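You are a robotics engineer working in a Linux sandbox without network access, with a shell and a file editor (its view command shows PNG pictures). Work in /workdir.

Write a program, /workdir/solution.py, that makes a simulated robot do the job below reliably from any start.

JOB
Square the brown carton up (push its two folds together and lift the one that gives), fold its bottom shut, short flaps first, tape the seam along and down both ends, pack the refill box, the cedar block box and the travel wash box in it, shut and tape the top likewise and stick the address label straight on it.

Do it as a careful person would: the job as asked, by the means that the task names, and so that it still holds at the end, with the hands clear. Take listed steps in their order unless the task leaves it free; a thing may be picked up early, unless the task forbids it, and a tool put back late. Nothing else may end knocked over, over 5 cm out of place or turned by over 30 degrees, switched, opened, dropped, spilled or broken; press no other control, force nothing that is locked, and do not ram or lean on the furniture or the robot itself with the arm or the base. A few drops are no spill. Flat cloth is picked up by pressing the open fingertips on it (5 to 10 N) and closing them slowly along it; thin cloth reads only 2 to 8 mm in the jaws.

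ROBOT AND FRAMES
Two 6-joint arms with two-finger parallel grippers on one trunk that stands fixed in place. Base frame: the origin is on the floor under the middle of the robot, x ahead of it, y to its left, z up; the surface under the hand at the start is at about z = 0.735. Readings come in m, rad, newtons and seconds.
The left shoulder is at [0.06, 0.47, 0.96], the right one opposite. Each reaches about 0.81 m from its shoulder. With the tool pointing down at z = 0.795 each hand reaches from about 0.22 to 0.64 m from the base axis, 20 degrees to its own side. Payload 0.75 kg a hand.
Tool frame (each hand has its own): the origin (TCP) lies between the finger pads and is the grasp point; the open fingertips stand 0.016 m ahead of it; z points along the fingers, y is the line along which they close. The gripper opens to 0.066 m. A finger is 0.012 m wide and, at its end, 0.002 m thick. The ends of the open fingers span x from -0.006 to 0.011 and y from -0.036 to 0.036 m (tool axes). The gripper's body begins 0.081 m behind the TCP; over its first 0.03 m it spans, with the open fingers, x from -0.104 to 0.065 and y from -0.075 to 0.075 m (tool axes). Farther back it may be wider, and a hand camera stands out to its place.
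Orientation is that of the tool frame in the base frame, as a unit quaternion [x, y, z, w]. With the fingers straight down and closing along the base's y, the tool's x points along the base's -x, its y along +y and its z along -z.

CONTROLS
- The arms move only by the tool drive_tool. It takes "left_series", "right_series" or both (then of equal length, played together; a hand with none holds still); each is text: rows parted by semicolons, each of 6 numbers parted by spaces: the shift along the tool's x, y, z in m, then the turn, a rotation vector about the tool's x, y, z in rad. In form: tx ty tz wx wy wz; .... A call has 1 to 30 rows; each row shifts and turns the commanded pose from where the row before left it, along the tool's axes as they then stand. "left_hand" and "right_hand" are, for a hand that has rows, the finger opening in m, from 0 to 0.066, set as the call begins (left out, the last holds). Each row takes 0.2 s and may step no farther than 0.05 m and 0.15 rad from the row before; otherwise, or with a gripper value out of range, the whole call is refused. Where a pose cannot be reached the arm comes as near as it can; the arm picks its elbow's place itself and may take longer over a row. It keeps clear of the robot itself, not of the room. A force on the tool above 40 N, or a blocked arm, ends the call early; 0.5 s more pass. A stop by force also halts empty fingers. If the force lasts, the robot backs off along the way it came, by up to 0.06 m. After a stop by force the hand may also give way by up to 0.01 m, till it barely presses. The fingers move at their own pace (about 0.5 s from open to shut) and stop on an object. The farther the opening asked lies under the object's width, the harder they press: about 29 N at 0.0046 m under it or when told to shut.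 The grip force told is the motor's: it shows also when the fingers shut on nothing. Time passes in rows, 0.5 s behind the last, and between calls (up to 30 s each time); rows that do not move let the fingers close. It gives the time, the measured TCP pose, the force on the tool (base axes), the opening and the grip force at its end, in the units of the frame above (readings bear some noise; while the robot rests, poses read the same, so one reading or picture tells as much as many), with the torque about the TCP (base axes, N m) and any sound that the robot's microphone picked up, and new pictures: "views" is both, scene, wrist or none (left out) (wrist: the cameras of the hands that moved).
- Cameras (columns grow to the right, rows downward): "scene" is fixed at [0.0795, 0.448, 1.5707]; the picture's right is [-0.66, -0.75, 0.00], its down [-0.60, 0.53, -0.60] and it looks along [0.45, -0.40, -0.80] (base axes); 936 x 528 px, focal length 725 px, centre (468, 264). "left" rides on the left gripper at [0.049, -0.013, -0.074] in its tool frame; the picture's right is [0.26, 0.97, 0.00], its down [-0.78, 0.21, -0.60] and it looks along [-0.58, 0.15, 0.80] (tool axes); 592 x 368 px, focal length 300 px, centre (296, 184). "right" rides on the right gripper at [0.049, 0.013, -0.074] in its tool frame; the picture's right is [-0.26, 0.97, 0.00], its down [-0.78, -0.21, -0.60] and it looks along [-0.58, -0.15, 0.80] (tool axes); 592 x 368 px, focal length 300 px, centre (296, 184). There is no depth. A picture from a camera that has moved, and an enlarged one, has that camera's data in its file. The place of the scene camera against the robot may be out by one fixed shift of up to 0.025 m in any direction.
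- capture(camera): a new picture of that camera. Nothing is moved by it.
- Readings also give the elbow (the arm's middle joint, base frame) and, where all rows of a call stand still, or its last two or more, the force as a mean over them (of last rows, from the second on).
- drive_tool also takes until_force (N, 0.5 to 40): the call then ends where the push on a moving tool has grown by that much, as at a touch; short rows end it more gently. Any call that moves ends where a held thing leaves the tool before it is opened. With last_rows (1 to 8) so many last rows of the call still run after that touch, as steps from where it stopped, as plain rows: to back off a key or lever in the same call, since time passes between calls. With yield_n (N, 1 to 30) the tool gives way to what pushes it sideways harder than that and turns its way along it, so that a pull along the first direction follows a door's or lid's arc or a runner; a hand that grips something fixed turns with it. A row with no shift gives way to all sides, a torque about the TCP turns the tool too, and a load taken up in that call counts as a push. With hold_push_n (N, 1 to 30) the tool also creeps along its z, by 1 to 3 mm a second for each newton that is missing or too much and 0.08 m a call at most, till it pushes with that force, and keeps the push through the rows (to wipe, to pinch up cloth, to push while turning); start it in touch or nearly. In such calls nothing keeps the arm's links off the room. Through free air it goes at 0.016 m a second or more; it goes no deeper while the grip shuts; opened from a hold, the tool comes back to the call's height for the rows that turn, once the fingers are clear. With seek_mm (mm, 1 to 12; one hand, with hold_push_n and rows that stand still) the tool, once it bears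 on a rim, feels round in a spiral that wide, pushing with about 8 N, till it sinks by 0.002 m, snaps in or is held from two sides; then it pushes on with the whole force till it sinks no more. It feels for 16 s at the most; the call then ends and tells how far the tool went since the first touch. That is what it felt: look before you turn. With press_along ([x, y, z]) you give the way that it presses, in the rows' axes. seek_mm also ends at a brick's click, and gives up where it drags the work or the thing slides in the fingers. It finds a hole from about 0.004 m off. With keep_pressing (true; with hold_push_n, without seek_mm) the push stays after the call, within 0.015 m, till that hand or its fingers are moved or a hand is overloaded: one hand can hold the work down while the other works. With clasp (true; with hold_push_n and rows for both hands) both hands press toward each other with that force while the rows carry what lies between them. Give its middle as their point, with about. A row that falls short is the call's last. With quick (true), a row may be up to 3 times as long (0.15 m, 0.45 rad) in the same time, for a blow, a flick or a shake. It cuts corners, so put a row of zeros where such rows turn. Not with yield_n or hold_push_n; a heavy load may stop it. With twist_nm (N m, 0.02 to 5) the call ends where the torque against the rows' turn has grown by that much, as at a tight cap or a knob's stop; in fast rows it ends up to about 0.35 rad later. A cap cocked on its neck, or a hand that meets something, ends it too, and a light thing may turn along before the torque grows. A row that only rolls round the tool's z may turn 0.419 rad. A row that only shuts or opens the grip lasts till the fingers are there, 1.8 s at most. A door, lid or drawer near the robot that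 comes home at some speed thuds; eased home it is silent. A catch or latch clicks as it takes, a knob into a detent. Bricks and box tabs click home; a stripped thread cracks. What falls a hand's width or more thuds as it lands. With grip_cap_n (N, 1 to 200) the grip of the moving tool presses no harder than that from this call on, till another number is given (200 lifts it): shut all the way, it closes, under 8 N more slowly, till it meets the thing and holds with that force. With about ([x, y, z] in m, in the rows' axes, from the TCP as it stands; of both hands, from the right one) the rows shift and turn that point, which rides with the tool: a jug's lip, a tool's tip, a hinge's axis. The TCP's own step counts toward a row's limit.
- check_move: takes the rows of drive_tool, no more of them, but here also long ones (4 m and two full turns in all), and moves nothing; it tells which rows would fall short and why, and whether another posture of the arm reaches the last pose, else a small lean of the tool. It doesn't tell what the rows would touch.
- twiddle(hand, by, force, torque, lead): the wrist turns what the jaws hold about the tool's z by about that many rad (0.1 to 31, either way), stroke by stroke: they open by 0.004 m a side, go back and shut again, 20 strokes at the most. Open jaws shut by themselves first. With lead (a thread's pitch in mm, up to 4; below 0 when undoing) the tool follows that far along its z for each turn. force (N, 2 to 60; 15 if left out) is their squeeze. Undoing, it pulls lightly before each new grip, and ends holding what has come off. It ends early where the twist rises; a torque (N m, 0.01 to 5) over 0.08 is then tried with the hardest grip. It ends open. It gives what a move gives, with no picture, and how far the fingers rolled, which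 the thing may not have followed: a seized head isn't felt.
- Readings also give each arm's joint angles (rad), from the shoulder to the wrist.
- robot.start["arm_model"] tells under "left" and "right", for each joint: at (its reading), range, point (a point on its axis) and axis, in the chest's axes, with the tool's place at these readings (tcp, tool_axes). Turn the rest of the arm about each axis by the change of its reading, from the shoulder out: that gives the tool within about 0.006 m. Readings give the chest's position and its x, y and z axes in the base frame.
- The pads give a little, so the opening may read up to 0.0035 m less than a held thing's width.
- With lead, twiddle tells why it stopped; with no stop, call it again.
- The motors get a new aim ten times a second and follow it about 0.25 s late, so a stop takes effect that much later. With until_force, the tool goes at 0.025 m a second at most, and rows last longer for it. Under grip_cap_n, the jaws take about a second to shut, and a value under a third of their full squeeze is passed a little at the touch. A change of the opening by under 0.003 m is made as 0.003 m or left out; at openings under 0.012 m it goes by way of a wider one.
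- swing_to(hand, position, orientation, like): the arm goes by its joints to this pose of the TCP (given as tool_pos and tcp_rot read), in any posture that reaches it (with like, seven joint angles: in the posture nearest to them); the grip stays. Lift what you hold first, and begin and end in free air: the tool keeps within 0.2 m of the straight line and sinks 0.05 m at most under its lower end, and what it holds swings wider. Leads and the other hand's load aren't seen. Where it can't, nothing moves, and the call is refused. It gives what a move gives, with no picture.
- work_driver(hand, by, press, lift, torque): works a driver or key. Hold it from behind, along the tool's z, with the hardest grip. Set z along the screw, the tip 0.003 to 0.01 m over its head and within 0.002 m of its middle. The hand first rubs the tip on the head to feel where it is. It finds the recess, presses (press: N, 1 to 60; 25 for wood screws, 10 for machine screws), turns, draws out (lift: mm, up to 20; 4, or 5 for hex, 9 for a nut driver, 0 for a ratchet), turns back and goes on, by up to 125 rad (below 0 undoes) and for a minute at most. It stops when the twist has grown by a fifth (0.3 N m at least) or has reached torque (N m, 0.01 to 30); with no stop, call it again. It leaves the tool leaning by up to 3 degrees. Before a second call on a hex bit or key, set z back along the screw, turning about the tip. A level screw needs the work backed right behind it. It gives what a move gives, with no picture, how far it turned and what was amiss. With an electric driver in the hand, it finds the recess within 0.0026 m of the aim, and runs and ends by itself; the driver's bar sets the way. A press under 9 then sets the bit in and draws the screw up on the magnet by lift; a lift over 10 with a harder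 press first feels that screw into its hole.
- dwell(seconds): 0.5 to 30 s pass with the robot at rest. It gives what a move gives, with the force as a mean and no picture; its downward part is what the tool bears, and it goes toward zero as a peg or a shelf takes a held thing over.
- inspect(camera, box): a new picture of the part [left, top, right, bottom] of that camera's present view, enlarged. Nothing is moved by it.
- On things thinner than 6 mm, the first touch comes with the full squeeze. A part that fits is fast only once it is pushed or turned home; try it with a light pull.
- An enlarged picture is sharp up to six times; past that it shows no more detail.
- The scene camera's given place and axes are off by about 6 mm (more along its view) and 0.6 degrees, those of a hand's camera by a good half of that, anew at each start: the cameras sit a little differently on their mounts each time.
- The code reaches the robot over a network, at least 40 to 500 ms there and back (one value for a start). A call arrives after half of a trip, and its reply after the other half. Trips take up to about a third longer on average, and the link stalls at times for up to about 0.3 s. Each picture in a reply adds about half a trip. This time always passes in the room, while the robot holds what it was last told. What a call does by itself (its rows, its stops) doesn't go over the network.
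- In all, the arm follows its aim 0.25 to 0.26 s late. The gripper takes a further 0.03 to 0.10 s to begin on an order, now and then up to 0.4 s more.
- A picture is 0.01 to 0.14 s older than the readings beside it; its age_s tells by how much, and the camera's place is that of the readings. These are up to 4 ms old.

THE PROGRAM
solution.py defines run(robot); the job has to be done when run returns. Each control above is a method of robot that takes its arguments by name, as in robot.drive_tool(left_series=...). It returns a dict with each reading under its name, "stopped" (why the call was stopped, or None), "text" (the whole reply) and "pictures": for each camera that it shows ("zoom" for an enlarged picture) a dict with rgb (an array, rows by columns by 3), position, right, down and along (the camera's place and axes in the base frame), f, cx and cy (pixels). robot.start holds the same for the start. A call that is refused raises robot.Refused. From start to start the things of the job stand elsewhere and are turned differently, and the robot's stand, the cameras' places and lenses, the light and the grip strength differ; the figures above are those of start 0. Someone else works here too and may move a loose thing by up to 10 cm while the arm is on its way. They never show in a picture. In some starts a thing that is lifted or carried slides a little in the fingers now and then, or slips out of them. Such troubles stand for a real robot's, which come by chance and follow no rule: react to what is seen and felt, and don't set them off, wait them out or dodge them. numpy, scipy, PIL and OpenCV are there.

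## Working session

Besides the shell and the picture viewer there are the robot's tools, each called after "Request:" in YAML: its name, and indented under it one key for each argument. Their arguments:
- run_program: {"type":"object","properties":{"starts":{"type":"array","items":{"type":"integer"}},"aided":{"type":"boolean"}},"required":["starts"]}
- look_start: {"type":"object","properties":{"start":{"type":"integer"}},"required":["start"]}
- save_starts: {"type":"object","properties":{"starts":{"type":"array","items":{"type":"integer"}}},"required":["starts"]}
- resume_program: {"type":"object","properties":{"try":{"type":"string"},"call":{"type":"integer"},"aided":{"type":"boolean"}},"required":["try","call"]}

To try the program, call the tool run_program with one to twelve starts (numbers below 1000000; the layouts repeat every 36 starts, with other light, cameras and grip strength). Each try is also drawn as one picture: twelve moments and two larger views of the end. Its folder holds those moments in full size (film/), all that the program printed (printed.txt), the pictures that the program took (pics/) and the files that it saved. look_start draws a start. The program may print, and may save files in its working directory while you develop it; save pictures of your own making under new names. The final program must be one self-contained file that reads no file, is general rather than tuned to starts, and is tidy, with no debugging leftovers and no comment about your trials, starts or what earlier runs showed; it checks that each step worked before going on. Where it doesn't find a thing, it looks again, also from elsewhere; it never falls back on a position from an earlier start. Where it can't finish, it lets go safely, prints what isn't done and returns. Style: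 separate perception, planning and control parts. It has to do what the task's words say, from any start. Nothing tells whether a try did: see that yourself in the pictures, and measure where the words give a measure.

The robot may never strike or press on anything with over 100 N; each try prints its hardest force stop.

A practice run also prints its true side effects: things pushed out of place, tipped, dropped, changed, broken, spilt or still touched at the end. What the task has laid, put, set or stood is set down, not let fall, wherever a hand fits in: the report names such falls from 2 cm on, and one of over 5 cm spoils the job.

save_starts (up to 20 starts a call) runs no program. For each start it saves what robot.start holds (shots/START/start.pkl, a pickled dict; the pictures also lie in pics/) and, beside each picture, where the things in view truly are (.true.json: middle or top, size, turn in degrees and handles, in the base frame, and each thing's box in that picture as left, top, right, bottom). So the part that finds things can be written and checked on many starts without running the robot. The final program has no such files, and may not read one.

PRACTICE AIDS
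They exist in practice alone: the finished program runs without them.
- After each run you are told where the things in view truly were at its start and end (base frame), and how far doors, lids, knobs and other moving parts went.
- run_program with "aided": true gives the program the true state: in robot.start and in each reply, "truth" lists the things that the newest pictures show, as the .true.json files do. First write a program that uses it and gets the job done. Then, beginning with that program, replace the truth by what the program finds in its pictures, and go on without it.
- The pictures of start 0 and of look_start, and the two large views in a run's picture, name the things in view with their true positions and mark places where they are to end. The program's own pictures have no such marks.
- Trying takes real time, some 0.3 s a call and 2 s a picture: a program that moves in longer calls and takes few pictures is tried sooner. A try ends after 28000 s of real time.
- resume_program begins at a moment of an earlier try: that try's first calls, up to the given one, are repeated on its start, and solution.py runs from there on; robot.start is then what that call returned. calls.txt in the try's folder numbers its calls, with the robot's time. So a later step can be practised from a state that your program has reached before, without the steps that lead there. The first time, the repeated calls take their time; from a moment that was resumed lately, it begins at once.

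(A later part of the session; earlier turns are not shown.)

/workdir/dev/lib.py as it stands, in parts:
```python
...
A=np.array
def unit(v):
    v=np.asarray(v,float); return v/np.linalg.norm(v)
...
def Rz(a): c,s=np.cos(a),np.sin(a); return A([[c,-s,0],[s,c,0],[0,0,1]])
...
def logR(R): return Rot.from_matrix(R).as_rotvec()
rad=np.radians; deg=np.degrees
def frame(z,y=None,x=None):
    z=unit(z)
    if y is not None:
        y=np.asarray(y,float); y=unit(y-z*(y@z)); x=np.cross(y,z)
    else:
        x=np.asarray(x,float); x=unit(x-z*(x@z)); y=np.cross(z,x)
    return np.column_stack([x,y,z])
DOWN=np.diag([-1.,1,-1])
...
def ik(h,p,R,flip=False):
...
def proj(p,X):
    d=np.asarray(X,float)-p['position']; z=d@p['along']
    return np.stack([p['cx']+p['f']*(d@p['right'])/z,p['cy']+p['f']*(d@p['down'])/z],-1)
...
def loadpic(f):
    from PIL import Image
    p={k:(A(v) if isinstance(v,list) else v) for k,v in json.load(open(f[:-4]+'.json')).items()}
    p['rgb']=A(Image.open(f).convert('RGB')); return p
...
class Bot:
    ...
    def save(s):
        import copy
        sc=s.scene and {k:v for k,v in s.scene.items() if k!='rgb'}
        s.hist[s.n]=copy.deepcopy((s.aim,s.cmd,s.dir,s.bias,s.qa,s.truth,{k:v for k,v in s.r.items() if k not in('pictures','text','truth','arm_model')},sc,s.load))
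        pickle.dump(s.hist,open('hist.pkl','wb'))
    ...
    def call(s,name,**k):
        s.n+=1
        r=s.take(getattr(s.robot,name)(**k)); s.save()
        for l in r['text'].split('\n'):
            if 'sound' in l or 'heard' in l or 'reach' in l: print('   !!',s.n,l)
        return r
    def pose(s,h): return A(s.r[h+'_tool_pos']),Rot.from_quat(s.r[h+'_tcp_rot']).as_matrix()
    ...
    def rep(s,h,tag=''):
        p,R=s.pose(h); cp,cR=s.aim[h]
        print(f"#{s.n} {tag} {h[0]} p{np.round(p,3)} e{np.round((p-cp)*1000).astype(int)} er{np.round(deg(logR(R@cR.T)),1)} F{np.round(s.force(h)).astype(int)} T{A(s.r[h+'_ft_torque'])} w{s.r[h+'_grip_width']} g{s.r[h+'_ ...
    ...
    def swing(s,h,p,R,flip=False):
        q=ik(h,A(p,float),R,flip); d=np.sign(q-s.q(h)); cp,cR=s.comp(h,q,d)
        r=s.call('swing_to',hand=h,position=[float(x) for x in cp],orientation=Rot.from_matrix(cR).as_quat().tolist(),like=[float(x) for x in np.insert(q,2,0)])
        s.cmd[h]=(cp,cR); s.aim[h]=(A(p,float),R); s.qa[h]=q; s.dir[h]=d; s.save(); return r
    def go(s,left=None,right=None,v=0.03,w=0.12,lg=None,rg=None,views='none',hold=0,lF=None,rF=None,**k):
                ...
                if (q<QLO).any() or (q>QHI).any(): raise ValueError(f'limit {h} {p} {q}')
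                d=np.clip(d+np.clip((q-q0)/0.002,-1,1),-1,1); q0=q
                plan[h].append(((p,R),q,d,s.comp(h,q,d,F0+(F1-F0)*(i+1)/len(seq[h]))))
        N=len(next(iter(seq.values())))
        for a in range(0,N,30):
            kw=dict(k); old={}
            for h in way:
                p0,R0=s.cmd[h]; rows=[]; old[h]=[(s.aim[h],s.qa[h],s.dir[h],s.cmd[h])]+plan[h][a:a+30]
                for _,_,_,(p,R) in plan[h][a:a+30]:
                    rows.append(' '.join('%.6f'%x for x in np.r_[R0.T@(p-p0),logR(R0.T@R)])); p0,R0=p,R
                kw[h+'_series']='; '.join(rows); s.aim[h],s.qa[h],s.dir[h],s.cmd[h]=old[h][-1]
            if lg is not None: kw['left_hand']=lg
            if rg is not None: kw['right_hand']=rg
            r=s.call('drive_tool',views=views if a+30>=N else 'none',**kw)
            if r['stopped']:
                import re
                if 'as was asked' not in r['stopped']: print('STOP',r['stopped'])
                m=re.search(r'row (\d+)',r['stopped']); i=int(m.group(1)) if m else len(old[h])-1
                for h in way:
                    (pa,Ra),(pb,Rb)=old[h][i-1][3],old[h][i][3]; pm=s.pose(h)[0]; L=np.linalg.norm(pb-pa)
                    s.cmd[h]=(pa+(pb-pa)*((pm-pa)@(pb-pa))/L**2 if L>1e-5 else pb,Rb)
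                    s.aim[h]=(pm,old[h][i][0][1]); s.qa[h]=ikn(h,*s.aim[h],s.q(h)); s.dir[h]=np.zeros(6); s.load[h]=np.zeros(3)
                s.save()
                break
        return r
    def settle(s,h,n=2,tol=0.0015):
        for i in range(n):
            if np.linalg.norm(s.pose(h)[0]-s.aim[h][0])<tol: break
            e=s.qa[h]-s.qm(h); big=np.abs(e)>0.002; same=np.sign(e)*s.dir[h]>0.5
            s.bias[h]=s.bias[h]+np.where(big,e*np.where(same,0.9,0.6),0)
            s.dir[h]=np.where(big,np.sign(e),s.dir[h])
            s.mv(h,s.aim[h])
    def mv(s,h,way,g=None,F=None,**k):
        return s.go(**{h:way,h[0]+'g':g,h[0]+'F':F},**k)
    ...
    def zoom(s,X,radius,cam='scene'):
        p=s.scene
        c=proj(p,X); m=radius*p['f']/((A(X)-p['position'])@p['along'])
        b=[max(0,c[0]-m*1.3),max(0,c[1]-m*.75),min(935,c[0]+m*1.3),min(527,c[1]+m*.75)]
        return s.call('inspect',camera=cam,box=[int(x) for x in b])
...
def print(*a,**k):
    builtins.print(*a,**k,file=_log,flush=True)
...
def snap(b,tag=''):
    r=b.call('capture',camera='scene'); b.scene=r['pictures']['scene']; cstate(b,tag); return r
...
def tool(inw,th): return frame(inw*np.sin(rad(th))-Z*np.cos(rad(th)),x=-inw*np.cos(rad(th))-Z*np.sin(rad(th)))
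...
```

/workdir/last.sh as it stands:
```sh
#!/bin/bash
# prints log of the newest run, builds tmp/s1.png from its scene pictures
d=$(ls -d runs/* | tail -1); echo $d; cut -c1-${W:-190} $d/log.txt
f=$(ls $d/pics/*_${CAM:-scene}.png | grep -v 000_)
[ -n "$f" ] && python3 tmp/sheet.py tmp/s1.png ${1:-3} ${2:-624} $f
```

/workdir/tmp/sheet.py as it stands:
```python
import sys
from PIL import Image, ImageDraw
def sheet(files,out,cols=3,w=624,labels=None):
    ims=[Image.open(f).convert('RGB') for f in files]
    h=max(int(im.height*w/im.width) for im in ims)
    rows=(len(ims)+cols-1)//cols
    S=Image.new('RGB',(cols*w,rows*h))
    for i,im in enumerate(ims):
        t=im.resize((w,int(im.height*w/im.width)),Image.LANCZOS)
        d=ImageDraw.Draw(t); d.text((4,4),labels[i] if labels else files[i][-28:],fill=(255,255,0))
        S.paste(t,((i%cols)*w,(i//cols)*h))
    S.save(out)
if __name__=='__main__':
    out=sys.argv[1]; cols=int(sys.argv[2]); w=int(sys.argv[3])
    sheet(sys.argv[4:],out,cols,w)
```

```bash
cd /workdir && python3 - <<'E'
import pickle,json
t=pickle.load(open('tmp/truth0.pkl','rb'))
for n,v in t[26].items(): print(n,json.dumps({k:x for k,x in v.items() if k!='name'}))
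print()
for s in range(36):
    c=t[s].get('brown carton'); g=t[s].get('tape gun')
    print(s,c and (c['centre'][:2],round(c['yaw'])), g and (g['centre'][:2],round(g['yaw'])),[ (n[:3],v['centre'][:2]) for n,v in t[s].items() if n.endswith('box') and 'centre' in v])
E
```

```text
brown carton {"centre": [0.435, 0.12, 0.737], "size": [0.22, 0.131, 0.004], "yaw": -90.0, "tilt": 0, "foot_top_z": [0.735, 0.738]}
refill box {"centre": [0.344, 0.383, 0.755], "size": [0.105, 0.046, 0.04], "yaw": -164.0, "tilt": 0, "foot_top_z": [0.735, 0.775], "box": [314, 376, 375, 442]}
brown carton inside {"top": [0.375, 0.12, 0.813], "size": [0.208, 0.138], "yaw": -90.0}
cedar block box {"centre": [0.652, 0.31, 0.75], "size": [0.08, 0.05, 0.03], "yaw": 152.0, "tilt": 0, "foot_top_z": [0.735, 0.765], "box": [301, 224, 335, 269]}
travel wash box {"centre": [0.649, 0.154, 0.752], "size": [0.09, 0.044, 0.035], "yaw": -96.0, "tilt": 0, "foot_top_z": [0.735, 0.77], "box": [367, 193, 420, 235]}
address label {"centre": [0.565, -0.275, 0.81], "size": [0.076, 0.114, 0.0], "yaw": -90.0, "tilt": 0, "foot_top_z": [0.809, 0.811], "box": [582, 116, 647, 178]}
brown carton back bottom flap {"centre": [0.331, -0.03, 0.746], "handles": [[0.301, -0.066, 0.746]], "moves": "turns", "axis": [0.0, -1.0, 0.0], "pivot": [0.369, -0.03, 0.746], "now": 0.0, "shut_open": [90.0, 0.0], "box": [495, 279, 617, 360]}
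brown carton back wall {"centre": [0.435, -0.03, 0.746], "moves": "turns", "axis": [-1.0, 0.0, 0.0], "pivot": [0.435, -0.14, 0.744], "now": 178.0, "shut_open": [90.0, 0.0], "box": [461, 216, 594, 325]}
brown carton front bottom flap {"centre": [0.331, 0.12, 0.737], "handles": [[0.301, 0.156, 0.737]], "moves": "turns", "axis": [0.0, 1.0, 0.0], "pivot": [0.369, 0.12, 0.737], "now": 0.0, "shut_open": [90.0, 0.0], "box": [426, 324, 545, 398]}
brown carton left bottom flap {"centre": [0.335, 0.155, 0.743], "handles": [[0.305, 0.131, 0.744]], "moves": "turns", "axis": [0.0, -1.0, 0.03], "pivot": [0.373, 0.155, 0.743], "now": 0.0, "shut_open": [90.0, 0.0], "box": [419, 323, 510, 395]}
brown carton back top flap {"centre": [0.539, -0.03, 0.746], "handles": [[0.569, -0.03, 0.746]], "moves": "turns", "axis": [0.0, 1.0, 0.0], "pivot": [0.501, -0.03, 0.746], "now": 0.0, "shut_open": [90.0, 0.0], "box": [446, 186, 563, 263]}
brown carton left wall {"centre": [0.435, 0.155, 0.743], "moves": "turns", "axis": [-1.0, 0.0, 0.0], "pivot": [0.435, 0.08, 0.744], "now": 2.0, "shut_open": [90.0, 0.0], "box": [390, 265, 492, 359]}
red tape gun {"centre": [0.383, -0.316, 0.764], "size": [0.307, 0.125, 0.058], "yaw": -70.0, "tilt": 0, "foot_top_z": [0.735, 0.793], "handles": [[0.335, -0.234, 0.764]], "box": [654, 179, 755, 235]}
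brown carton left top flap {"centre": [0.535, 0.155, 0.743], "handles": [[0.565, 0.155, 0.743]], "moves": "turns", "axis": [0.0, 1.0, -0.03], "pivot": [0.497, 0.155, 0.743], "now": 0.0, "shut_open": [90.0, 0.0], "box": [376, 233, 461, 299]}
brown carton front top flap {"centre": [0.539, 0.12, 0.737], "handles": [[0.569, 0.12, 0.737]], "moves": "turns", "axis": [0.0, -1.0, 0.0], "pivot": [0.501, 0.12, 0.737], "now": 0.0, "shut_open": [90.0, 0.0], "box": [375, 231, 463, 295]}
label feeder {"centre": [0.591, -0.275, 0.772], "size": [0.12, 0.118, 0.075], "yaw": -90.0, "tilt": 0, "foot_top_z": [0.735, 0.81], "box": [562, 102, 647, 186]}

0 ([0.451, 0.082], -119) None [('ced', [0.499, 0.309]), ('tra', [0.688, 0.302])]
1 ([0.415, 0.113], -59) None [('ref', [0.334, 0.327]), ('ced', [0.446, 0.408]), ('tra', [0.589, 0.246])]
2 None None [('ref', [0.558, 0.393]), ('ced', [0.608, 0.094]), ('tra', [0.43, 0.308])]
3 ([0.467, -0.033], -88) None [('ref', [0.303, 0.239]), ('ced', [0.451, 0.149]), ('tra', [0.451, 0.295])]
4 ([0.343, -0.009], -67) None [('ref', [0.385, 0.213]), ('ced', [0.576, 0.217]), ('tra', [0.606, -0.084])]
5 ([0.415, -0.023], -72) None [('ref', [0.394, 0.371]), ('ced', [0.527, 0.172]), ('tra', [0.322, 0.2])]
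6 ([0.354, 0.109], -103) None [('ref', [0.293, 0.401]), ('ced', [0.543, 0.263]), ('tra', [0.43, 0.377])]
7 ([0.451, -0.023], -115) None [('ref', [0.34, 0.256]), ('ced', [0.551, 0.169]), ('tra', [0.469, 0.323])]
8 ([0.342, 0.102], -100) None [('ref', [0.396, 0.3]), ('ced', [0.498, 0.458]), ('tra', [0.59, 0.258])]
9 ([0.385, 0.047], -93) None [('ref', [0.444, 0.247]), ('ced', [0.427, 0.439]), ('tra', [0.322, 0.285])]
10 ([0.367, 0.169], -100) None [('ref', [0.337, 0.421]), ('ced', [0.532, 0.396]), ('tra', [0.575, 0.246])]
11 ([0.368, 0.098], -70) None [('ref', [0.388, 0.4]), ('ced', [0.406, 0.317]), ('tra', [0.511, 0.4])]
12 ([0.385, 0.07], -90) None [('ref', [0.483, 0.286]), ('ced', [0.595, 0.218]), ('tra', [0.579, 0.007])]
13 ([0.42, 0.026], -83) None [('ref', [0.402, 0.252]), ('ced', [0.427, 0.393]), ('tra', [0.578, 0.211])]
14 ([0.469, 0.076], -105) None [('ref', [0.678, 0.352]), ('tra', [0.447, 0.276])]
15 ([0.444, 0.038], -82) None [('ref', [0.402, 0.348]), ('ced', [0.57, 0.409]), ('tra', [0.683, 0.273])]
16 ([0.356, 0.062], -78) None [('ref', [0.479, 0.315]), ('ced', [0.311, 0.228]), ('tra', [0.578, 0.047])]
17 ([0.305, 0.053], -84) None [('ref', [0.435, 0.263]), ('ced', [0.303, 0.307]), ('tra', [0.52, 0.119])]
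18 ([0.43, 0.067], -91) None [('ref', [0.335, 0.24]), ('ced', [0.472, 0.239]), ('tra', [0.537, 0.355])]
19 ([0.369, 0.004], -66) None [('ref', [0.346, 0.313]), ('ced', [0.453, 0.318]), ('tra', [0.586, 0.024])]
20 ([0.385, 0.12], -90) None [('ref', [0.324, 0.378]), ('ced', [0.607, 0.178]), ('tra', [0.539, 0.283])]
21 ([0.424, -0.007], -104) None [('ref', [0.33, 0.354]), ('tra', [0.513, 0.255])]
22 ([0.435, 0.12], -90) None [('ref', [0.368, 0.318]), ('ced', [0.646, 0.124]), ('tra', [0.577, 0.3])]
23 ([0.435, 0.02], -90) None [('ref', [0.337, 0.324]), ('ced', [0.55, 0.269]), ('tra', [0.629, 0.13])]
24 ([0.437, 0.161], -76) None [('ref', [0.531, 0.374]), ('ced', [0.633, 0.265]), ('tra', [0.676, 0.136])]
25 ([0.404, 0.052], -79) None [('ref', [0.385, 0.324]), ('ced', [0.669, 0.176]), ('tra', [0.494, 0.258])]
26 ([0.435, 0.12], -90) None [('ref', [0.344, 0.383]), ('ced', [0.652, 0.31]), ('tra', [0.649, 0.154])]
27 ([0.453, -0.058], -102) None [('ref', [0.372, 0.167]), ('ced', [0.612, 0.133]), ('tra', [0.499, 0.156])]
28 ([0.39, 0.164], -83) None [('ref', [0.328, 0.401]), ('ced', [0.594, 0.281]), ('tra', [0.48, 0.415])]
29 ([0.496, 0.019], -112) None [('ref', [0.421, 0.364]), ('ced', [0.361, 0.221]), ('tra', [0.596, 0.287])]
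30 ([0.448, -0.07], -94) None [('ref', [0.333, 0.125]), ('ced', [0.357, 0.241]), ('tra', [0.544, 0.11])]
31 ([0.422, 0.079], -79) None [('ref', [0.333, 0.319]), ('ced', [0.612, 0.153]), ('tra', [0.571, 0.334])]
32 None None [('ref', [0.307, 0.405]), ('ced', [0.597, 0.28]), ('tra', [0.564, 0.072])]
33 ([0.39, 0.014], -76) None [('ref', [0.342, 0.215]), ('ced', [0.48, 0.304]), ('tra', [0.585, 0.281])]
34 ([0.435, 0.07], -90) None [('ref', [0.346, 0.349]), ('ced', [0.476, 0.377]), ('tra', [0.627, 0.299])]
35 ([0.405, 0.069], -79) None [('ced', [0.467, 0.257]), ('tra', [0.603, 0.094])]
```

View /workdir/start0/pics/000_scene.png

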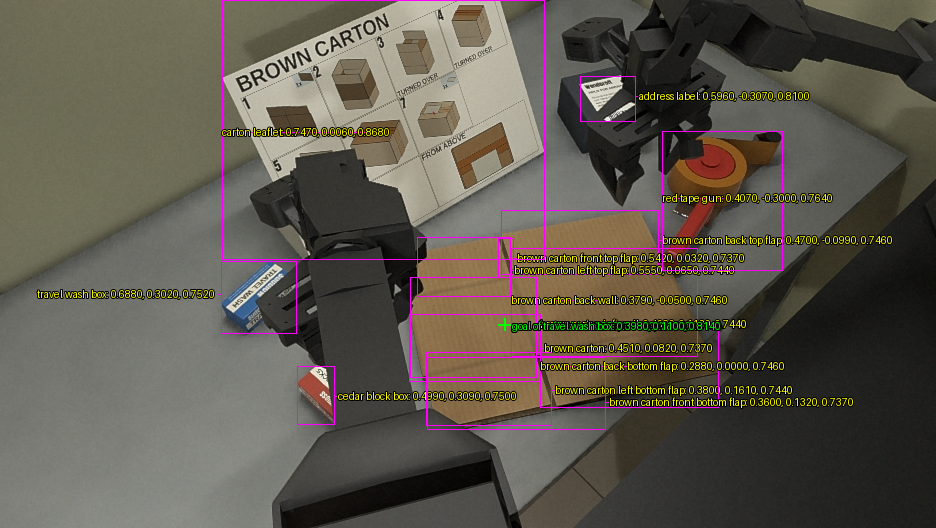

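View /workdir/runs/015_start26/film.png

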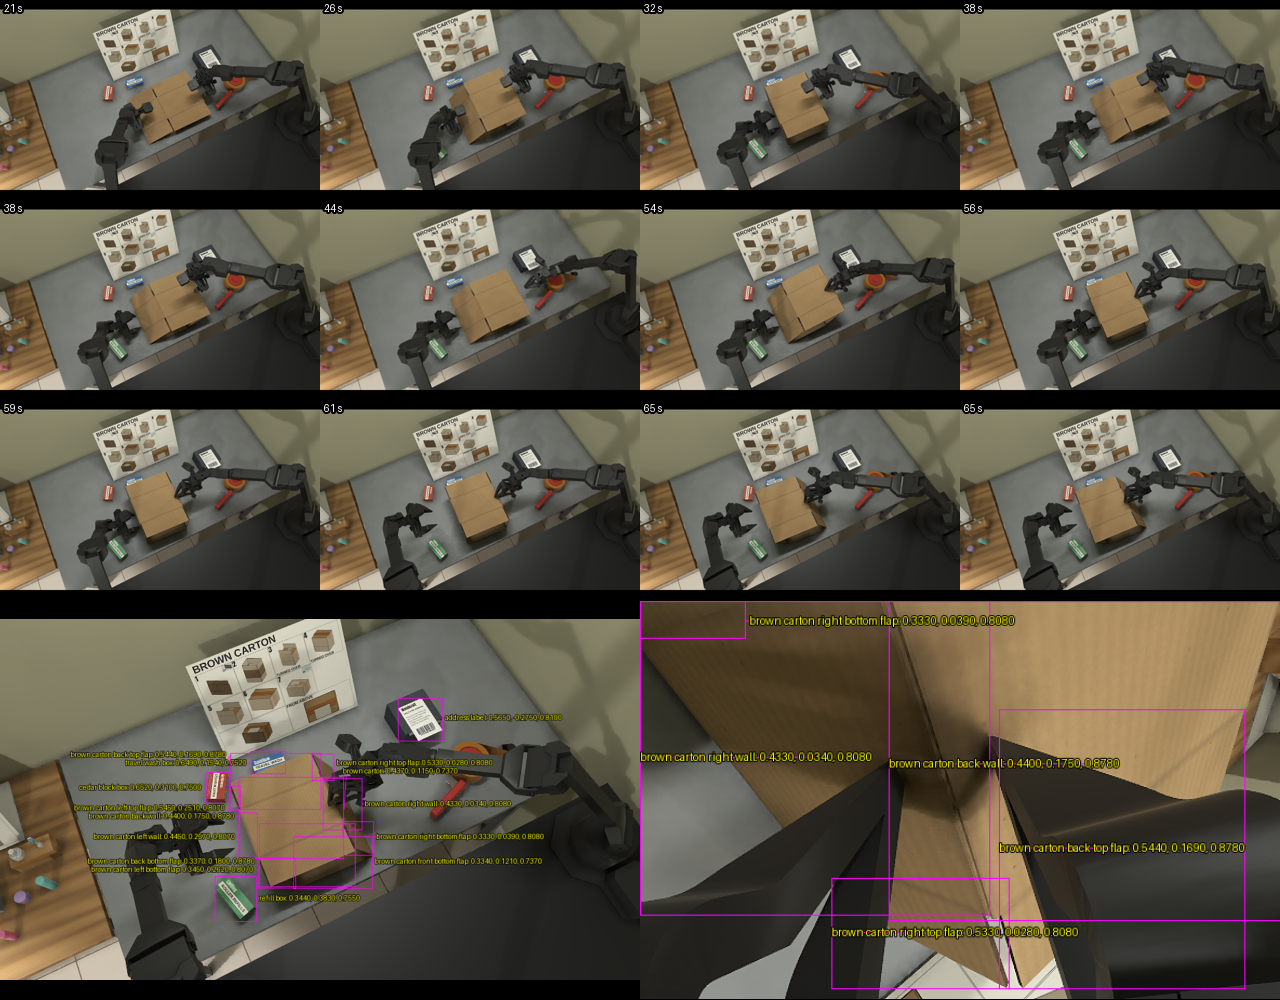

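```bash
cd /workdir && python3 - <<'E'
import re
s=open('dev/lib.py').read()
s=s.replace("""                    s.cmd[h]=(pa+(pb-pa)*((pm-pa)@(pb-pa))/L**2 if L>1e-5 else pb,Rb)
""","""                    s.cmd[h]=(pa+(pb-pa)*((pm-pa)@(pb-pa))/L**2 if L>1e-5 else pb,Rb)
                    if 'now the measured' in r['text']: s.cmd[h]=s.pose(h)
""")
s=s.replace("""                for _,_,_,(p,R) in plan[h][a:a+30]:
                    rows.append(""","""                for _,_,_,(p,R) in plan[h][a:a+30]:
                    if np.linalg.norm(p-p0)>0.049 or np.linalg.norm(logR(R0.T@R))>0.149: print('LONG ROW',np.linalg.norm(p-p0),np.linalg.norm(logR(R0.T@R)))
                    rows.append(""")
open('dev/lib.py','w').write(s)
E
cat > solution.py <<'E'
import sys; sys.path.insert(0,'/workdir/dev')
from lib import *
def run(robot):
    b=Bot(robot)
    g=b.truth['red tape gun']; c=A(g['centre']); ex=Rz(rad(g['yaw']))@X; ey=np.cross(Z,ex)
    b.swing('left',A([0.25,0.55,1.05]),DOWN)
    cz=A([-0.58,-0.15,0.80]); cp=A([0.049,0.013,-0.074])
    def look(target,R,dist):
        p=target-R@(unit(cz)*dist+cp); b.swing('right',p,R); b.call('capture',camera='right')
    for az,tl,tg,d in ((20,-25,c,0.30),(20,-25,c+0.1*ex,0.2),(80,0,c+0.1*ex,0.2),(-20,10,c+0.1*ex,0.2),(20,-25,c-0.08*ex,0.22),(170,0,c+0.1*ex,0.2)):
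        inw=Rz(rad(az))@X
        try: look(tg,tool(inw,tl),d)
        except Exception as e: print('ERR',az,e)
    b.swing('right',A([0.2,-0.55,1.15]),DOWN); snap(b); b.zoom(c,0.17)
E
```

```text
(no output)
```

Request:
run_program:
  starts: [26]
  aided: true

```text
start 26: the program ran to its end; ended at 18 s after 16 calls; force stops 0; side effects: none; picture: runs/017_start26/film.png
truly, at the start (base frame, m): brown carton middle [0.435, 0.12, 0.737], turned -90.0 degrees; refill box middle [0.344, 0.383, 0.755], turned -164.0 degrees; brown carton inside top [0.375, 0.12, 0.813], turned -90.0 degrees; cedar block box middle [0.652, 0.31, 0.75], turned 152.0 degrees; travel wash box middle [0.649, 0.154, 0.752], turned -96.0 degrees; address label middle [0.565, -0.275, 0.81], turned -90.0 degrees; brown carton back bottom flap middle [0.331, -0.03, 0.746], turned to 0.0 degrees (shut 90.0, open 0.0); brown carton back wall middle [0.435, -0.03, 0.746], turned to 178.0 degrees (shut 90.0, open 0.0); brown carton front bottom flap middle [0.331, 0.12, 0.737], turned to 0.0 degrees (shut 90.0, open 0.0); brown carton left bottom flap middle [0.335, 0.155, 0.743], turned to 0.0 degrees (shut 90.0, open 0.0); brown carton back top flap middle [0.539, -0.03, 0.746], turned to 0.0 degrees (shut 90.0, open 0.0); brown carton left wall middle [0.435, 0.155, 0.743], turned to 2.0 degrees (shut 90.0, open 0.0); red tape gun middle [0.383, -0.316, 0.764], turned -70.0 degrees; brown carton left top flap middle [0.535, 0.155, 0.743], turned to 0.0 degrees (shut 90.0, open 0.0); brown carton front top flap middle [0.539, 0.12, 0.737], turned to 0.0 degrees (shut 90.0, open 0.0); label feeder middle [0.591, -0.275, 0.772], turned -90.0 degrees
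truly, at the end (base frame, m): brown carton middle [0.435, 0.12, 0.737], turned -90.0 degrees; refill box middle [0.344, 0.383, 0.755], turned -164.0 degrees; brown carton inside top [0.375, 0.12, 0.813], turned -90.0 degrees; cedar block box middle [0.652, 0.31, 0.75], turned 152.0 degrees; travel wash box middle [0.649, 0.154, 0.752], turned -96.0 degrees; address label middle [0.565, -0.275, 0.81], turned -90.0 degrees
truly, parts that move: brown carton back bottom flap turns from 90 (shut) to 0 (open) degrees: 0 at the start, 0 to 0 on the way, 0 at the end; brown carton back wall turns from 90 (shut) to 0 (open) degrees: 178 at the start, 178 to 178 on the way, 178 at the end; brown carton front bottom flap turns from 90 (shut) to 0 (open) degrees: 0 at the start, 0 to 0 on the way, 0 at the end; brown carton left bottom flap turns from 90 (shut) to 0 (open) degrees: 0 at the start, 0 to 0 on the way, 0 at the end; brown carton back top flap turns from 90 (shut) to 0 (open) degrees: 0 at the start, 0 to 0 on the way, 0 at the end; brown carton left wall turns from 90 (shut) to 0 (open) degrees: 2 at the start, 2 to 2 on the way, 2 at the end; brown carton left top flap turns from 90 (shut) to 0 (open) degrees: 0 at the start, 0 to 0 on the way, 0 at the end; brown carton front top flap turns from 90 (shut) to 0 (open) degrees: 0 at the start, 0 to 0 on the way, 0 at the end
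```

```bash
cd /workdir && CAM=right ./last.sh 3 592; ls runs/017_start26/pics
```

```text
runs/017_start26
  #15  C[0.435, 0.12, 0.737] y-90.0 t0
000_left.json
000_left.png
000_right.json
000_right.png
000_scene.json
000_scene.png
003_right.json
003_right.png
005_right.json
005_right.png
008_right.json
008_right.png
010_right.json
010_right.png
012_right.json
012_right.png
015_right.json
015_right.png
018_scene.json
018_scene.png
019_zoom.json
019_zoom.png
```

View /workdir/tmp/s1.png

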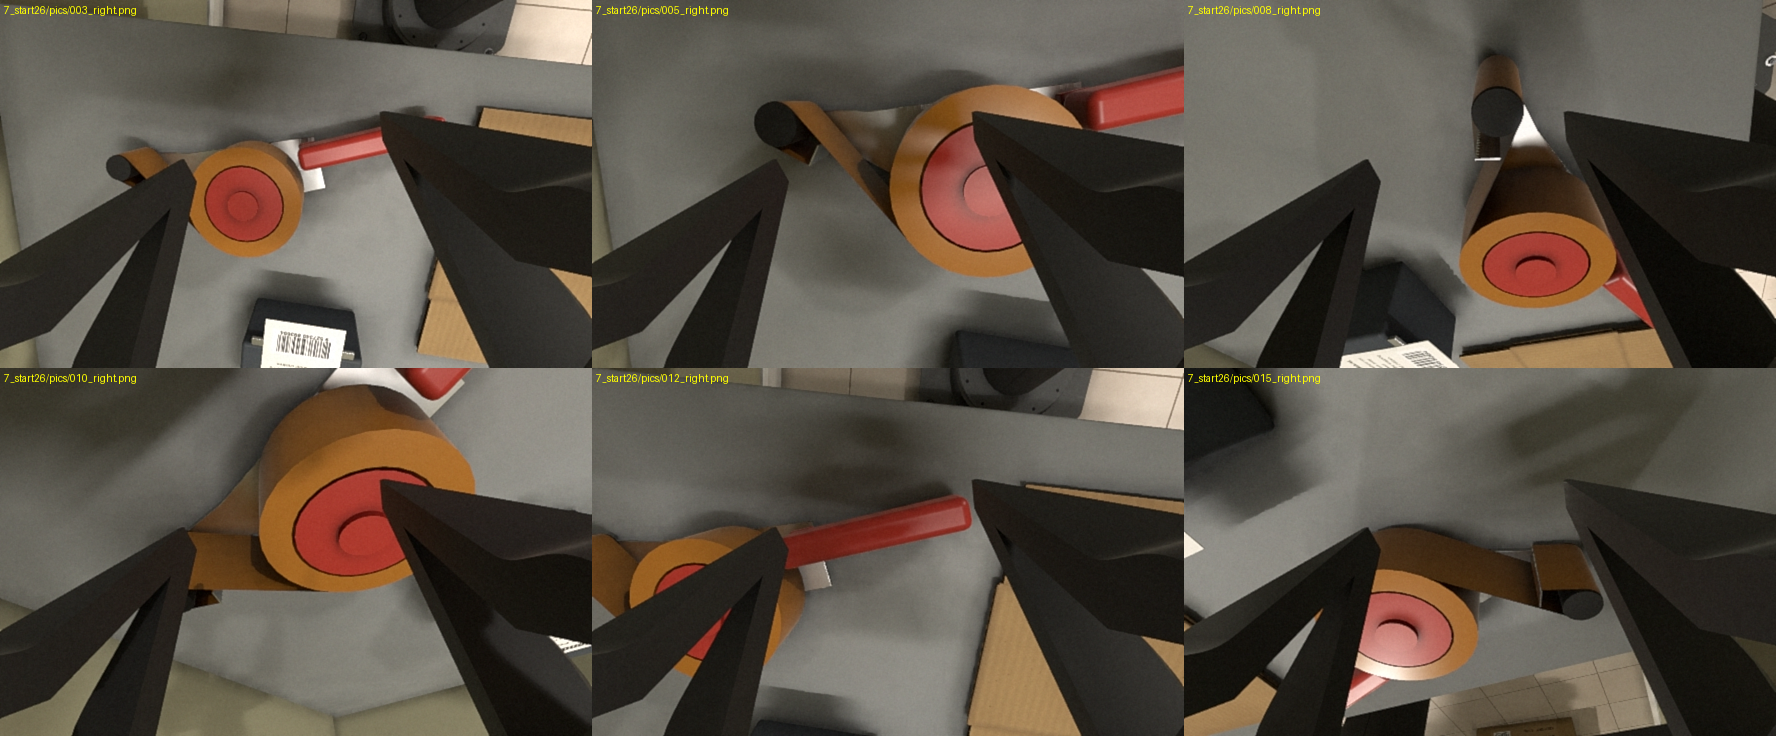

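```bash
cd /workdir && cat > tmp/rect.py <<'E'
import sys; sys.path.insert(0,'/workdir/dev')
from lib import *
import cv2
def rect(p,c,yaw,z,xr,yr,res=0.0005,grid=0.02):
    ex=Rz(rad(yaw))@X; ey=np.cross(Z,ex)
    xs=np.arange(xr[0],xr[1],res); ys=np.arange(yr[1],yr[0],-res)
    P=A([c[0],c[1],z])+xs[None,:,None]*ex+ys[:,None,None]*ey
    uv=proj(p,P).astype(np.float32)
    im=cv2.remap(p['rgb'],uv[...,0]-.5,uv[...,1]-.5,cv2.INTER_CUBIC)
    im=(255*(im/255.)**0.7).astype(np.uint8)
    if grid:
        for g in np.arange(-1,1,grid):
            for k in np.arange(-1,1,grid):
                u=int(round((g-xr[0])/res)); v=int(round((yr[1]-k)/res))
                cv2.circle(im,(u,v),3 if abs(g)<1e-6 or abs(k)<1e-6 else 1,(0,255,255),-1)
    return im
E
python3 - <<'E'
import sys; sys.path.insert(0,'tmp')
from rect import *
from PIL import Image
ims=[rect(loadpic(f'runs/017_start26/pics/{n}.png'),[0.383,-0.316],-70,0.791,(-0.18,0.2),(-0.09,0.09)) for n in ('019_zoom','003_right','005_right','015_right')]
Image.fromarray(np.vstack([np.hstack(ims[:2]),np.hstack(ims[2:])])).save('tmp/s1.png')
E
```

```text
(no output)
```

View /workdir/tmp/s1.png

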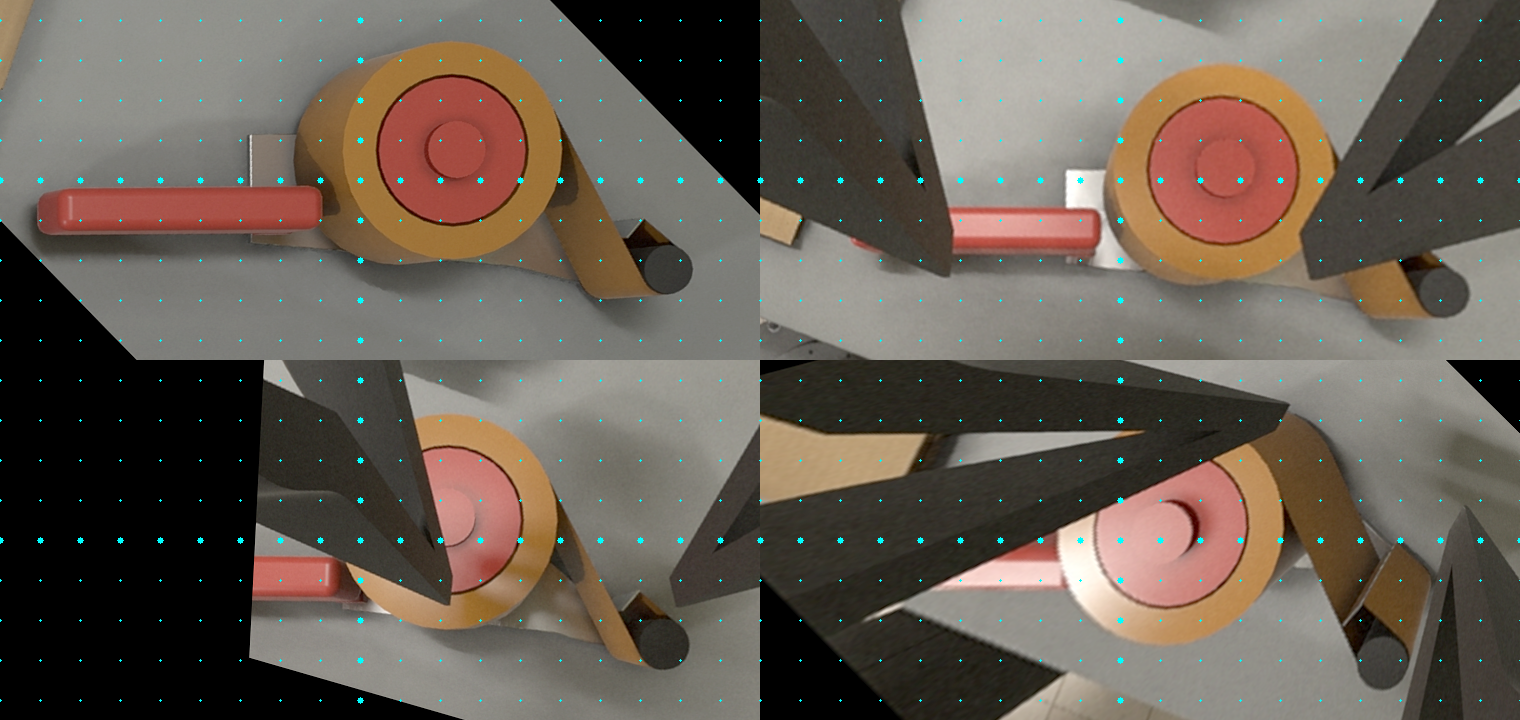

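```bash
cd /workdir
cat >> dev/lib.py <<'E'
def gstate(b,tag='',h='right'):
    g=b.truth['red tape gun']
    if g['at']!=b.n: print('  gun not seen'); return
    p,R=b.pose(h)
    print(f"  #{b.n} {tag} gun c{g['centre']} y{g['yaw']} t{g['tilt']} | tool: c{np.round(R.T@(A(g['centre'])-p),3)} h{np.round(R.T@(A(g['handles'][0])-p),3)}")
E
cat > solution.py <<'E'
import sys; sys.path.insert(0,'/workdir/dev')
from lib import *
def run(robot):
    b=Bot(robot)
    g=b.truth['red tape gun']; c=A(g['centre']); ex=Rz(rad(g['yaw']))@X; ey=np.cross(Z,ex)
    b.swing('left',A([0.25,0.55,1.05]),DOWN)
    R=frame(-Z,x=-ex); p=c-0.055*ex-0.017*ey; p[2]=0.756
    b.swing('right',p+0.09*Z,R); b.settle('right'); b.mv('right',(p,R),g=0.055,v=0.02); b.settle('right'); b.rep('right')
    b.mv('right',(p,R),g=0.0,hold=5,views='both'); b.rep('right'); gstate(b)
    b.call('dwell',seconds=1); b.rep('right')
    b.mv('right',(p+0.04*Z,R),v=0.01,views='both'); b.rep('right'); gstate(b)
    b.mv('right',(p+0.15*Z,R),v=0.02,views='both'); b.rep('right'); gstate(b)
    b.call('dwell',seconds=8); b.rep('right'); snap(b); gstate(b)
E
```

```text
(no output)
```

Request:
run_program:
  starts: [26]
  aided: true

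```text
start 26: the program ran to its end; ended at 24 s after 12 calls; force stops 0; side effects: parcel gun is still touched; picture: runs/018_start26/film.png
truly, at the start (base frame, m): brown carton middle [0.435, 0.12, 0.737], turned -90.0 degrees; refill box middle [0.344, 0.383, 0.755], turned -164.0 degrees; brown carton inside top [0.375, 0.12, 0.813], turned -90.0 degrees; cedar block box middle [0.652, 0.31, 0.75], turned 152.0 degrees; travel wash box middle [0.649, 0.154, 0.752], turned -96.0 degrees; address label middle [0.565, -0.275, 0.81], turned -90.0 degrees; brown carton back bottom flap middle [0.331, -0.03, 0.746], turned to 0.0 degrees (shut 90.0, open 0.0); brown carton back wall middle [0.435, -0.03, 0.746], turned to 178.0 degrees (shut 90.0, open 0.0); brown carton front bottom flap middle [0.331, 0.12, 0.737], turned to 0.0 degrees (shut 90.0, open 0.0); brown carton left bottom flap middle [0.335, 0.155, 0.743], turned to 0.0 degrees (shut 90.0, open 0.0); brown carton back top flap middle [0.539, -0.03, 0.746], turned to 0.0 degrees (shut 90.0, open 0.0); brown carton left wall middle [0.435, 0.155, 0.743], turned to 2.0 degrees (shut 90.0, open 0.0); red tape gun middle [0.383, -0.316, 0.764], turned -70.0 degrees; brown carton left top flap middle [0.535, 0.155, 0.743], turned to 0.0 degrees (shut 90.0, open 0.0); brown carton front top flap middle [0.539, 0.12, 0.737], turned to 0.0 degrees (shut 90.0, open 0.0); label feeder middle [0.591, -0.275, 0.772], turned -90.0 degrees
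truly, at the end (base frame, m): brown carton middle [0.435, 0.12, 0.737], turned -90.0 degrees; refill box middle [0.344, 0.383, 0.755], turned -164.0 degrees; brown carton inside top [0.375, 0.12, 0.813], turned -90.0 degrees; cedar block box middle [0.652, 0.31, 0.75], turned 152.0 degrees; travel wash box middle [0.649, 0.154, 0.752], turned -96.0 degrees; address label middle [0.565, -0.275, 0.81], turned -90.0 degrees; red tape gun middle [0.38, -0.313, 0.869], turned -68.0 degrees; label feeder middle [0.591, -0.275, 0.772], turned -90.0 degrees; brown carton back bottom flap middle [0.331, -0.03, 0.746], turned to 0.0 degrees (shut 90.0, open 0.0); brown carton back wall middle [0.435, -0.03, 0.746], turned to 178.0 degrees (shut 90.0, open 0.0); brown carton back top flap middle [0.539, -0.03, 0.746], turned to 0.0 degrees (shut 90.0, open 0.0); brown carton front bottom flap middle [0.331, 0.12, 0.737], turned to 0.0 degrees (shut 90.0, open 0.0)
truly, parts that move: brown carton back bottom flap turns from 90 (shut) to 0 (open) degrees: 0 at the start, 0 to 0 on the way, 0 at the end; brown carton back wall turns from 90 (shut) to 0 (open) degrees: 178 at the start, 178 to 178 on the way, 178 at the end; brown carton front bottom flap turns from 90 (shut) to 0 (open) degrees: 0 at the start, 0 to 0 on the way, 0 at the end; brown carton left bottom flap turns from 90 (shut) to 0 (open) degrees: 0 at the start, 0 to 0 on the way, 0 at the end; brown carton back top flap turns from 90 (shut) to 0 (open) degrees: 0 at the start, 0 to 0 on the way, 0 at the end; brown carton left wall turns from 90 (shut) to 0 (open) degrees: 2 at the start, 2 to 2 on the way, 2 at the end; brown carton left top flap turns from 90 (shut) to 0 (open) degrees: 0 at the start, 0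 to 0 on the way, 0 at the end; brown carton front top flap turns from 90 (shut) to 0 (open) degrees: 0 at the start, 0 to 0 on the way, 0 at the end
```

```bash
cd /workdir && ./last.sh; d=$(ls -d runs/* | tail -1); python3 tmp/sheet.py tmp/s1.png 3 592 $(ls $d/pics/*_scene.png | grep -v 000_ | head -3) $(ls $d/pics/*_right.png | grep -v 000_)
```

```text
runs/018_start26
#6  r p[ 0.347 -0.269  0.756] e[-1  1  0] er[ 0.3 -0.   0.1] F[ 4  2 -2] T[-0.05  0.02  0.01] w0.055 g0 
#7  r p[ 0.348 -0.271  0.756] e[-1  0  0] er[ 0.2 -0.3 -0. ] F[3 2 0] T[-0.25  0.15 -0.02] w0.0217 g25 
  #7  gun c[0.383, -0.316, 0.764] y-70.0 t0 | tool: c[-0.055  0.018 -0.008] h[ 0.039  0.001 -0.008]
#8  r p[ 0.347 -0.271  0.756] e[-1 -1  0] er[ 0.2 -0.3 -0. ] F[3 2 0] T[-0.22  0.17 -0.02] w0.0217 g25 
#9  r p[ 0.345 -0.272  0.792] e[-3 -2 -4] er[-0.3  0.8 -0. ] F[-1  0 -6] T[ 0.15  0.13 -0.01] w0.0218 g25 
  #9  gun c[0.381, -0.318, 0.789] y-69.0 t10 | tool: c[-0.055  0.019  0.003] h[ 0.036  0.    -0.013]
#10  r p[ 0.344 -0.274  0.9  ] e[-5 -4 -6] er[-0.4  0.8 -0. ] F[ 1 -1 -6] T[0.25 0.14 0.04] w0.0217 g24 
  #10  gun c[0.378, -0.314, 0.867] y-68.0 t37 | tool: c[-0.049  0.019  0.033] h[ 0.025 -0.001 -0.023]
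#11  r p[ 0.345 -0.273  0.903] e[-3 -3 -3] er[-0.2  0.5 -0. ] F[ 1 -1 -7] T[0.27 0.14 0.07] w0.0217 g25 
  #12  C[0.435, 0.12, 0.737] y-90.0 t0 bw=178.0
  #12  gun c[0.38, -0.313, 0.869] y-68.0 t38 | tool: c[-0.05   0.02   0.033] h[ 0.024 -0.001 -0.022]
```

View /workdir/tmp/s1.png

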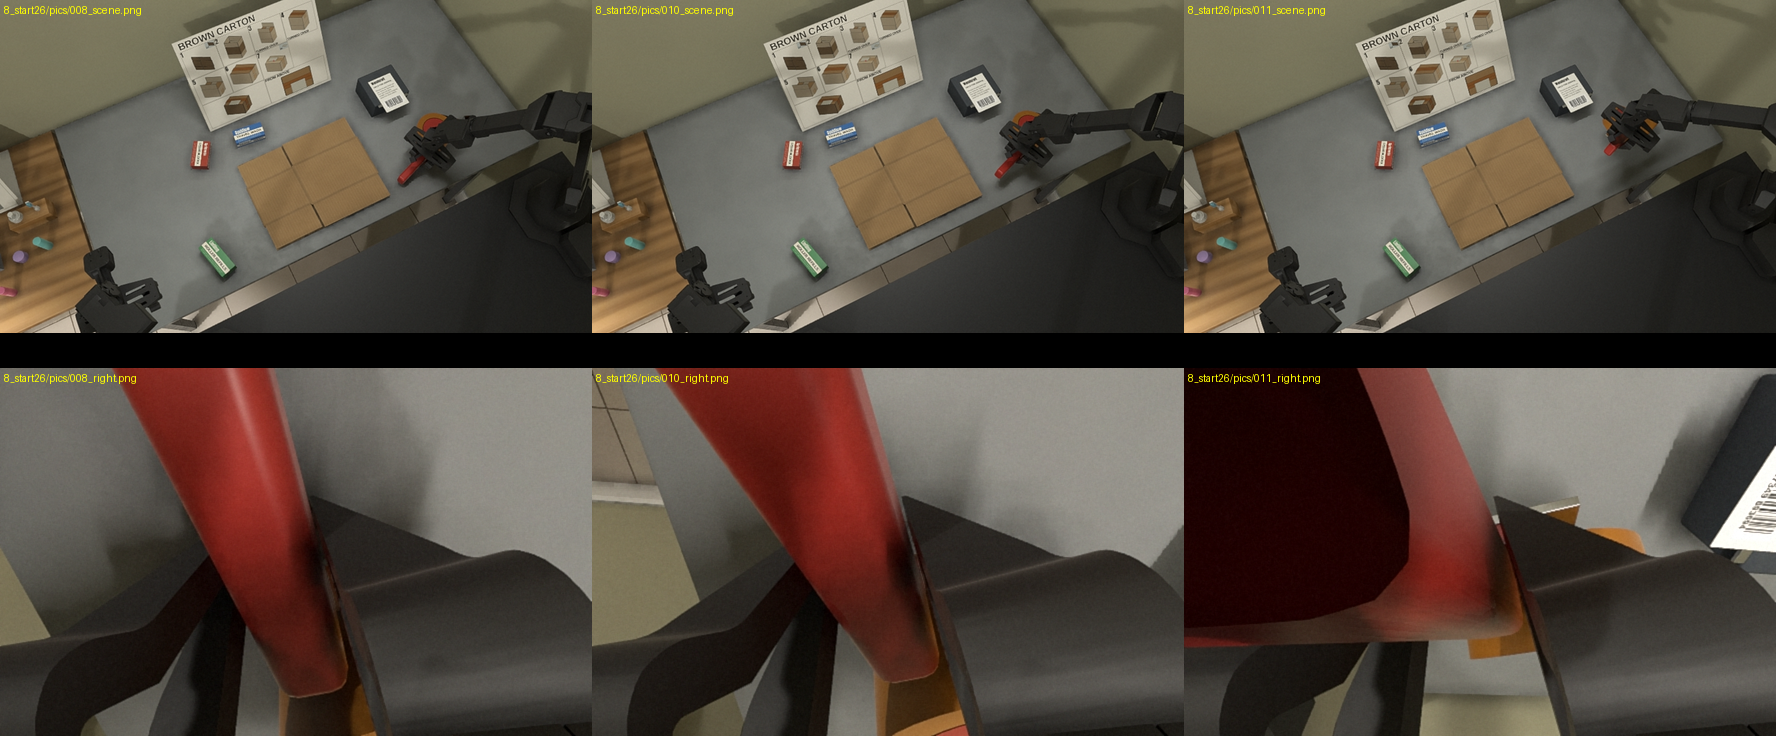

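```bash
cd /workdir && cat > solution.py <<'E'
import sys; sys.path.insert(0,'/workdir/dev')
from lib import *
def run(robot):
    b=Bot(robot)
    b.swing('left',A([0.25,0.55,1.05]),DOWN)
    for th,sg,gx in ((35,1,-0.06),(55,-1,-0.09),(30,-1,-0.06)):
        snap(b)
        g=b.truth['red tape gun']; c=A(g['centre']); ex=Rz(rad(g['yaw']))@X; ey=np.cross(Z,ex)
        z=-Z*np.cos(rad(th))+ex*np.sin(rad(th))
        R=frame(z,x=sg*ex); p=c+gx*ex-0.017*ey+0.008*z
        print(th,sg,gx,ik('right',p,R))
        if th==35: b.swing('right',p+0.09*Z,R)
        else: b.swing('right',p+0.12*Z,R)
        b.settle('right'); b.mv('right',(p,R),g=0.055,v=0.02); b.settle('right'); b.rep('right')
        b.mv('right',(p,R),g=0.0,hold=5,views='both'); b.rep('right'); gstate(b)
        b.mv('right',(p+0.12*Z,R),v=0.02,hold=10,views='both',F=5*Z); b.rep('right'); gstate(b)
        b.mv('right',(p,R),v=0.015,views='scene',F=0*Z); b.rep('right'); gstate(b)
        b.mv('right',(p,R),g=0.055,hold=3); b.mv('right',(p+0.12*Z,R))
E
```

```text
(no output)
```

Request:
run_program:
  starts: [26]
  aided: true

```text
start 26: the program ran to its end; ended at 56 s after 31 calls; force stops 3, the hardest at 64 N; side effects: none; picture: runs/019_start26/film.png
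truly, at the start (base frame, m): brown carton middle [0.435, 0.12, 0.737], turned -90.0 degrees; refill box middle [0.344, 0.383, 0.755], turned -164.0 degrees; brown carton inside top [0.375, 0.12, 0.813], turned -90.0 degrees; cedar block box middle [0.652, 0.31, 0.75], turned 152.0 degrees; travel wash box middle [0.649, 0.154, 0.752], turned -96.0 degrees; address label middle [0.565, -0.275, 0.81], turned -90.0 degrees; brown carton back bottom flap middle [0.331, -0.03, 0.746], turned to 0.0 degrees (shut 90.0, open 0.0); brown carton back wall middle [0.435, -0.03, 0.746], turned to 178.0 degrees (shut 90.0, open 0.0); brown carton front bottom flap middle [0.331, 0.12, 0.737], turned to 0.0 degrees (shut 90.0, open 0.0); brown carton left bottom flap middle [0.335, 0.155, 0.743], turned to 0.0 degrees (shut 90.0, open 0.0); brown carton back top flap middle [0.539, -0.03, 0.746], turned to 0.0 degrees (shut 90.0, open 0.0); brown carton left wall middle [0.435, 0.155, 0.743], turned to 2.0 degrees (shut 90.0, open 0.0); red tape gun middle [0.383, -0.316, 0.764], turned -70.0 degrees; brown carton left top flap middle [0.535, 0.155, 0.743], turned to 0.0 degrees (shut 90.0, open 0.0); brown carton front top flap middle [0.539, 0.12, 0.737], turned to 0.0 degrees (shut 90.0, open 0.0); label feeder middle [0.591, -0.275, 0.772], turned -90.0 degrees
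truly, at the end (base frame, m): brown carton middle [0.435, 0.12, 0.737], turned -90.0 degrees; refill box middle [0.344, 0.383, 0.755], turned -164.0 degrees; brown carton inside top [0.375, 0.12, 0.813], turned -90.0 degrees; cedar block box middle [0.652, 0.31, 0.75], turned 152.0 degrees; travel wash box middle [0.649, 0.154, 0.752], turned -96.0 degrees; address label middle [0.565, -0.275, 0.81], turned -90.0 degrees; red tape gun middle [0.365, -0.323, 0.764], turned -64.0 degrees; brown carton back bottom flap middle [0.331, -0.03, 0.746], turned to 0.0 degrees (shut 90.0, open 0.0); label feeder middle [0.591, -0.275, 0.772], turned -90.0 degrees; brown carton back wall middle [0.435, -0.03, 0.746], turned to 178.0 degrees (shut 90.0, open 0.0); brown carton back top flap middle [0.539, -0.03, 0.746], turned to 0.0 degrees (shut 90.0, open 0.0); brown carton front bottom flap middle [0.331, 0.12, 0.737], turned to 0.0 degrees (shut 90.0, open 0.0); brown carton left bottom flap middle [0.335, 0.155, 0.743], turned to 0.0 degrees (shut 90.0, open 0.0)
truly, parts that move: brown carton back bottom flap turns from 90 (shut) to 0 (open) degrees: 0 at the start, 0 to 0 on the way, 0 at the end; brown carton back wall turns from 90 (shut) to 0 (open) degrees: 178 at the start, 178 to 178 on the way, 178 at the end; brown carton front bottom flap turns from 90 (shut) to 0 (open) degrees: 0 at the start, 0 to 0 on the way, 0 at the end; brown carton left bottom flap turns from 90 (shut) to 0 (open) degrees: 0 at the start, 0 to 0 on the way, 0 at the end; brown carton back top flap turns from 90 (shut) to 0 (open) degrees: 0 at the start, 0 to 0 on the way, 0 at the end; brown carton left wall turns from 90 (shut) to 0 (open) degrees: 2 at the start, 2 to 2 on the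 way, 2 at the end; brown carton left top flap turns from 90 (shut) to 0 (open) degrees: 0 at the start, 0 to 0 on the way, 0 at the end; brown carton front top flap turns from 90 (shut) to 0 (open) degrees: 0 at the start, 0 to 0 on the way, 0 at the end
```

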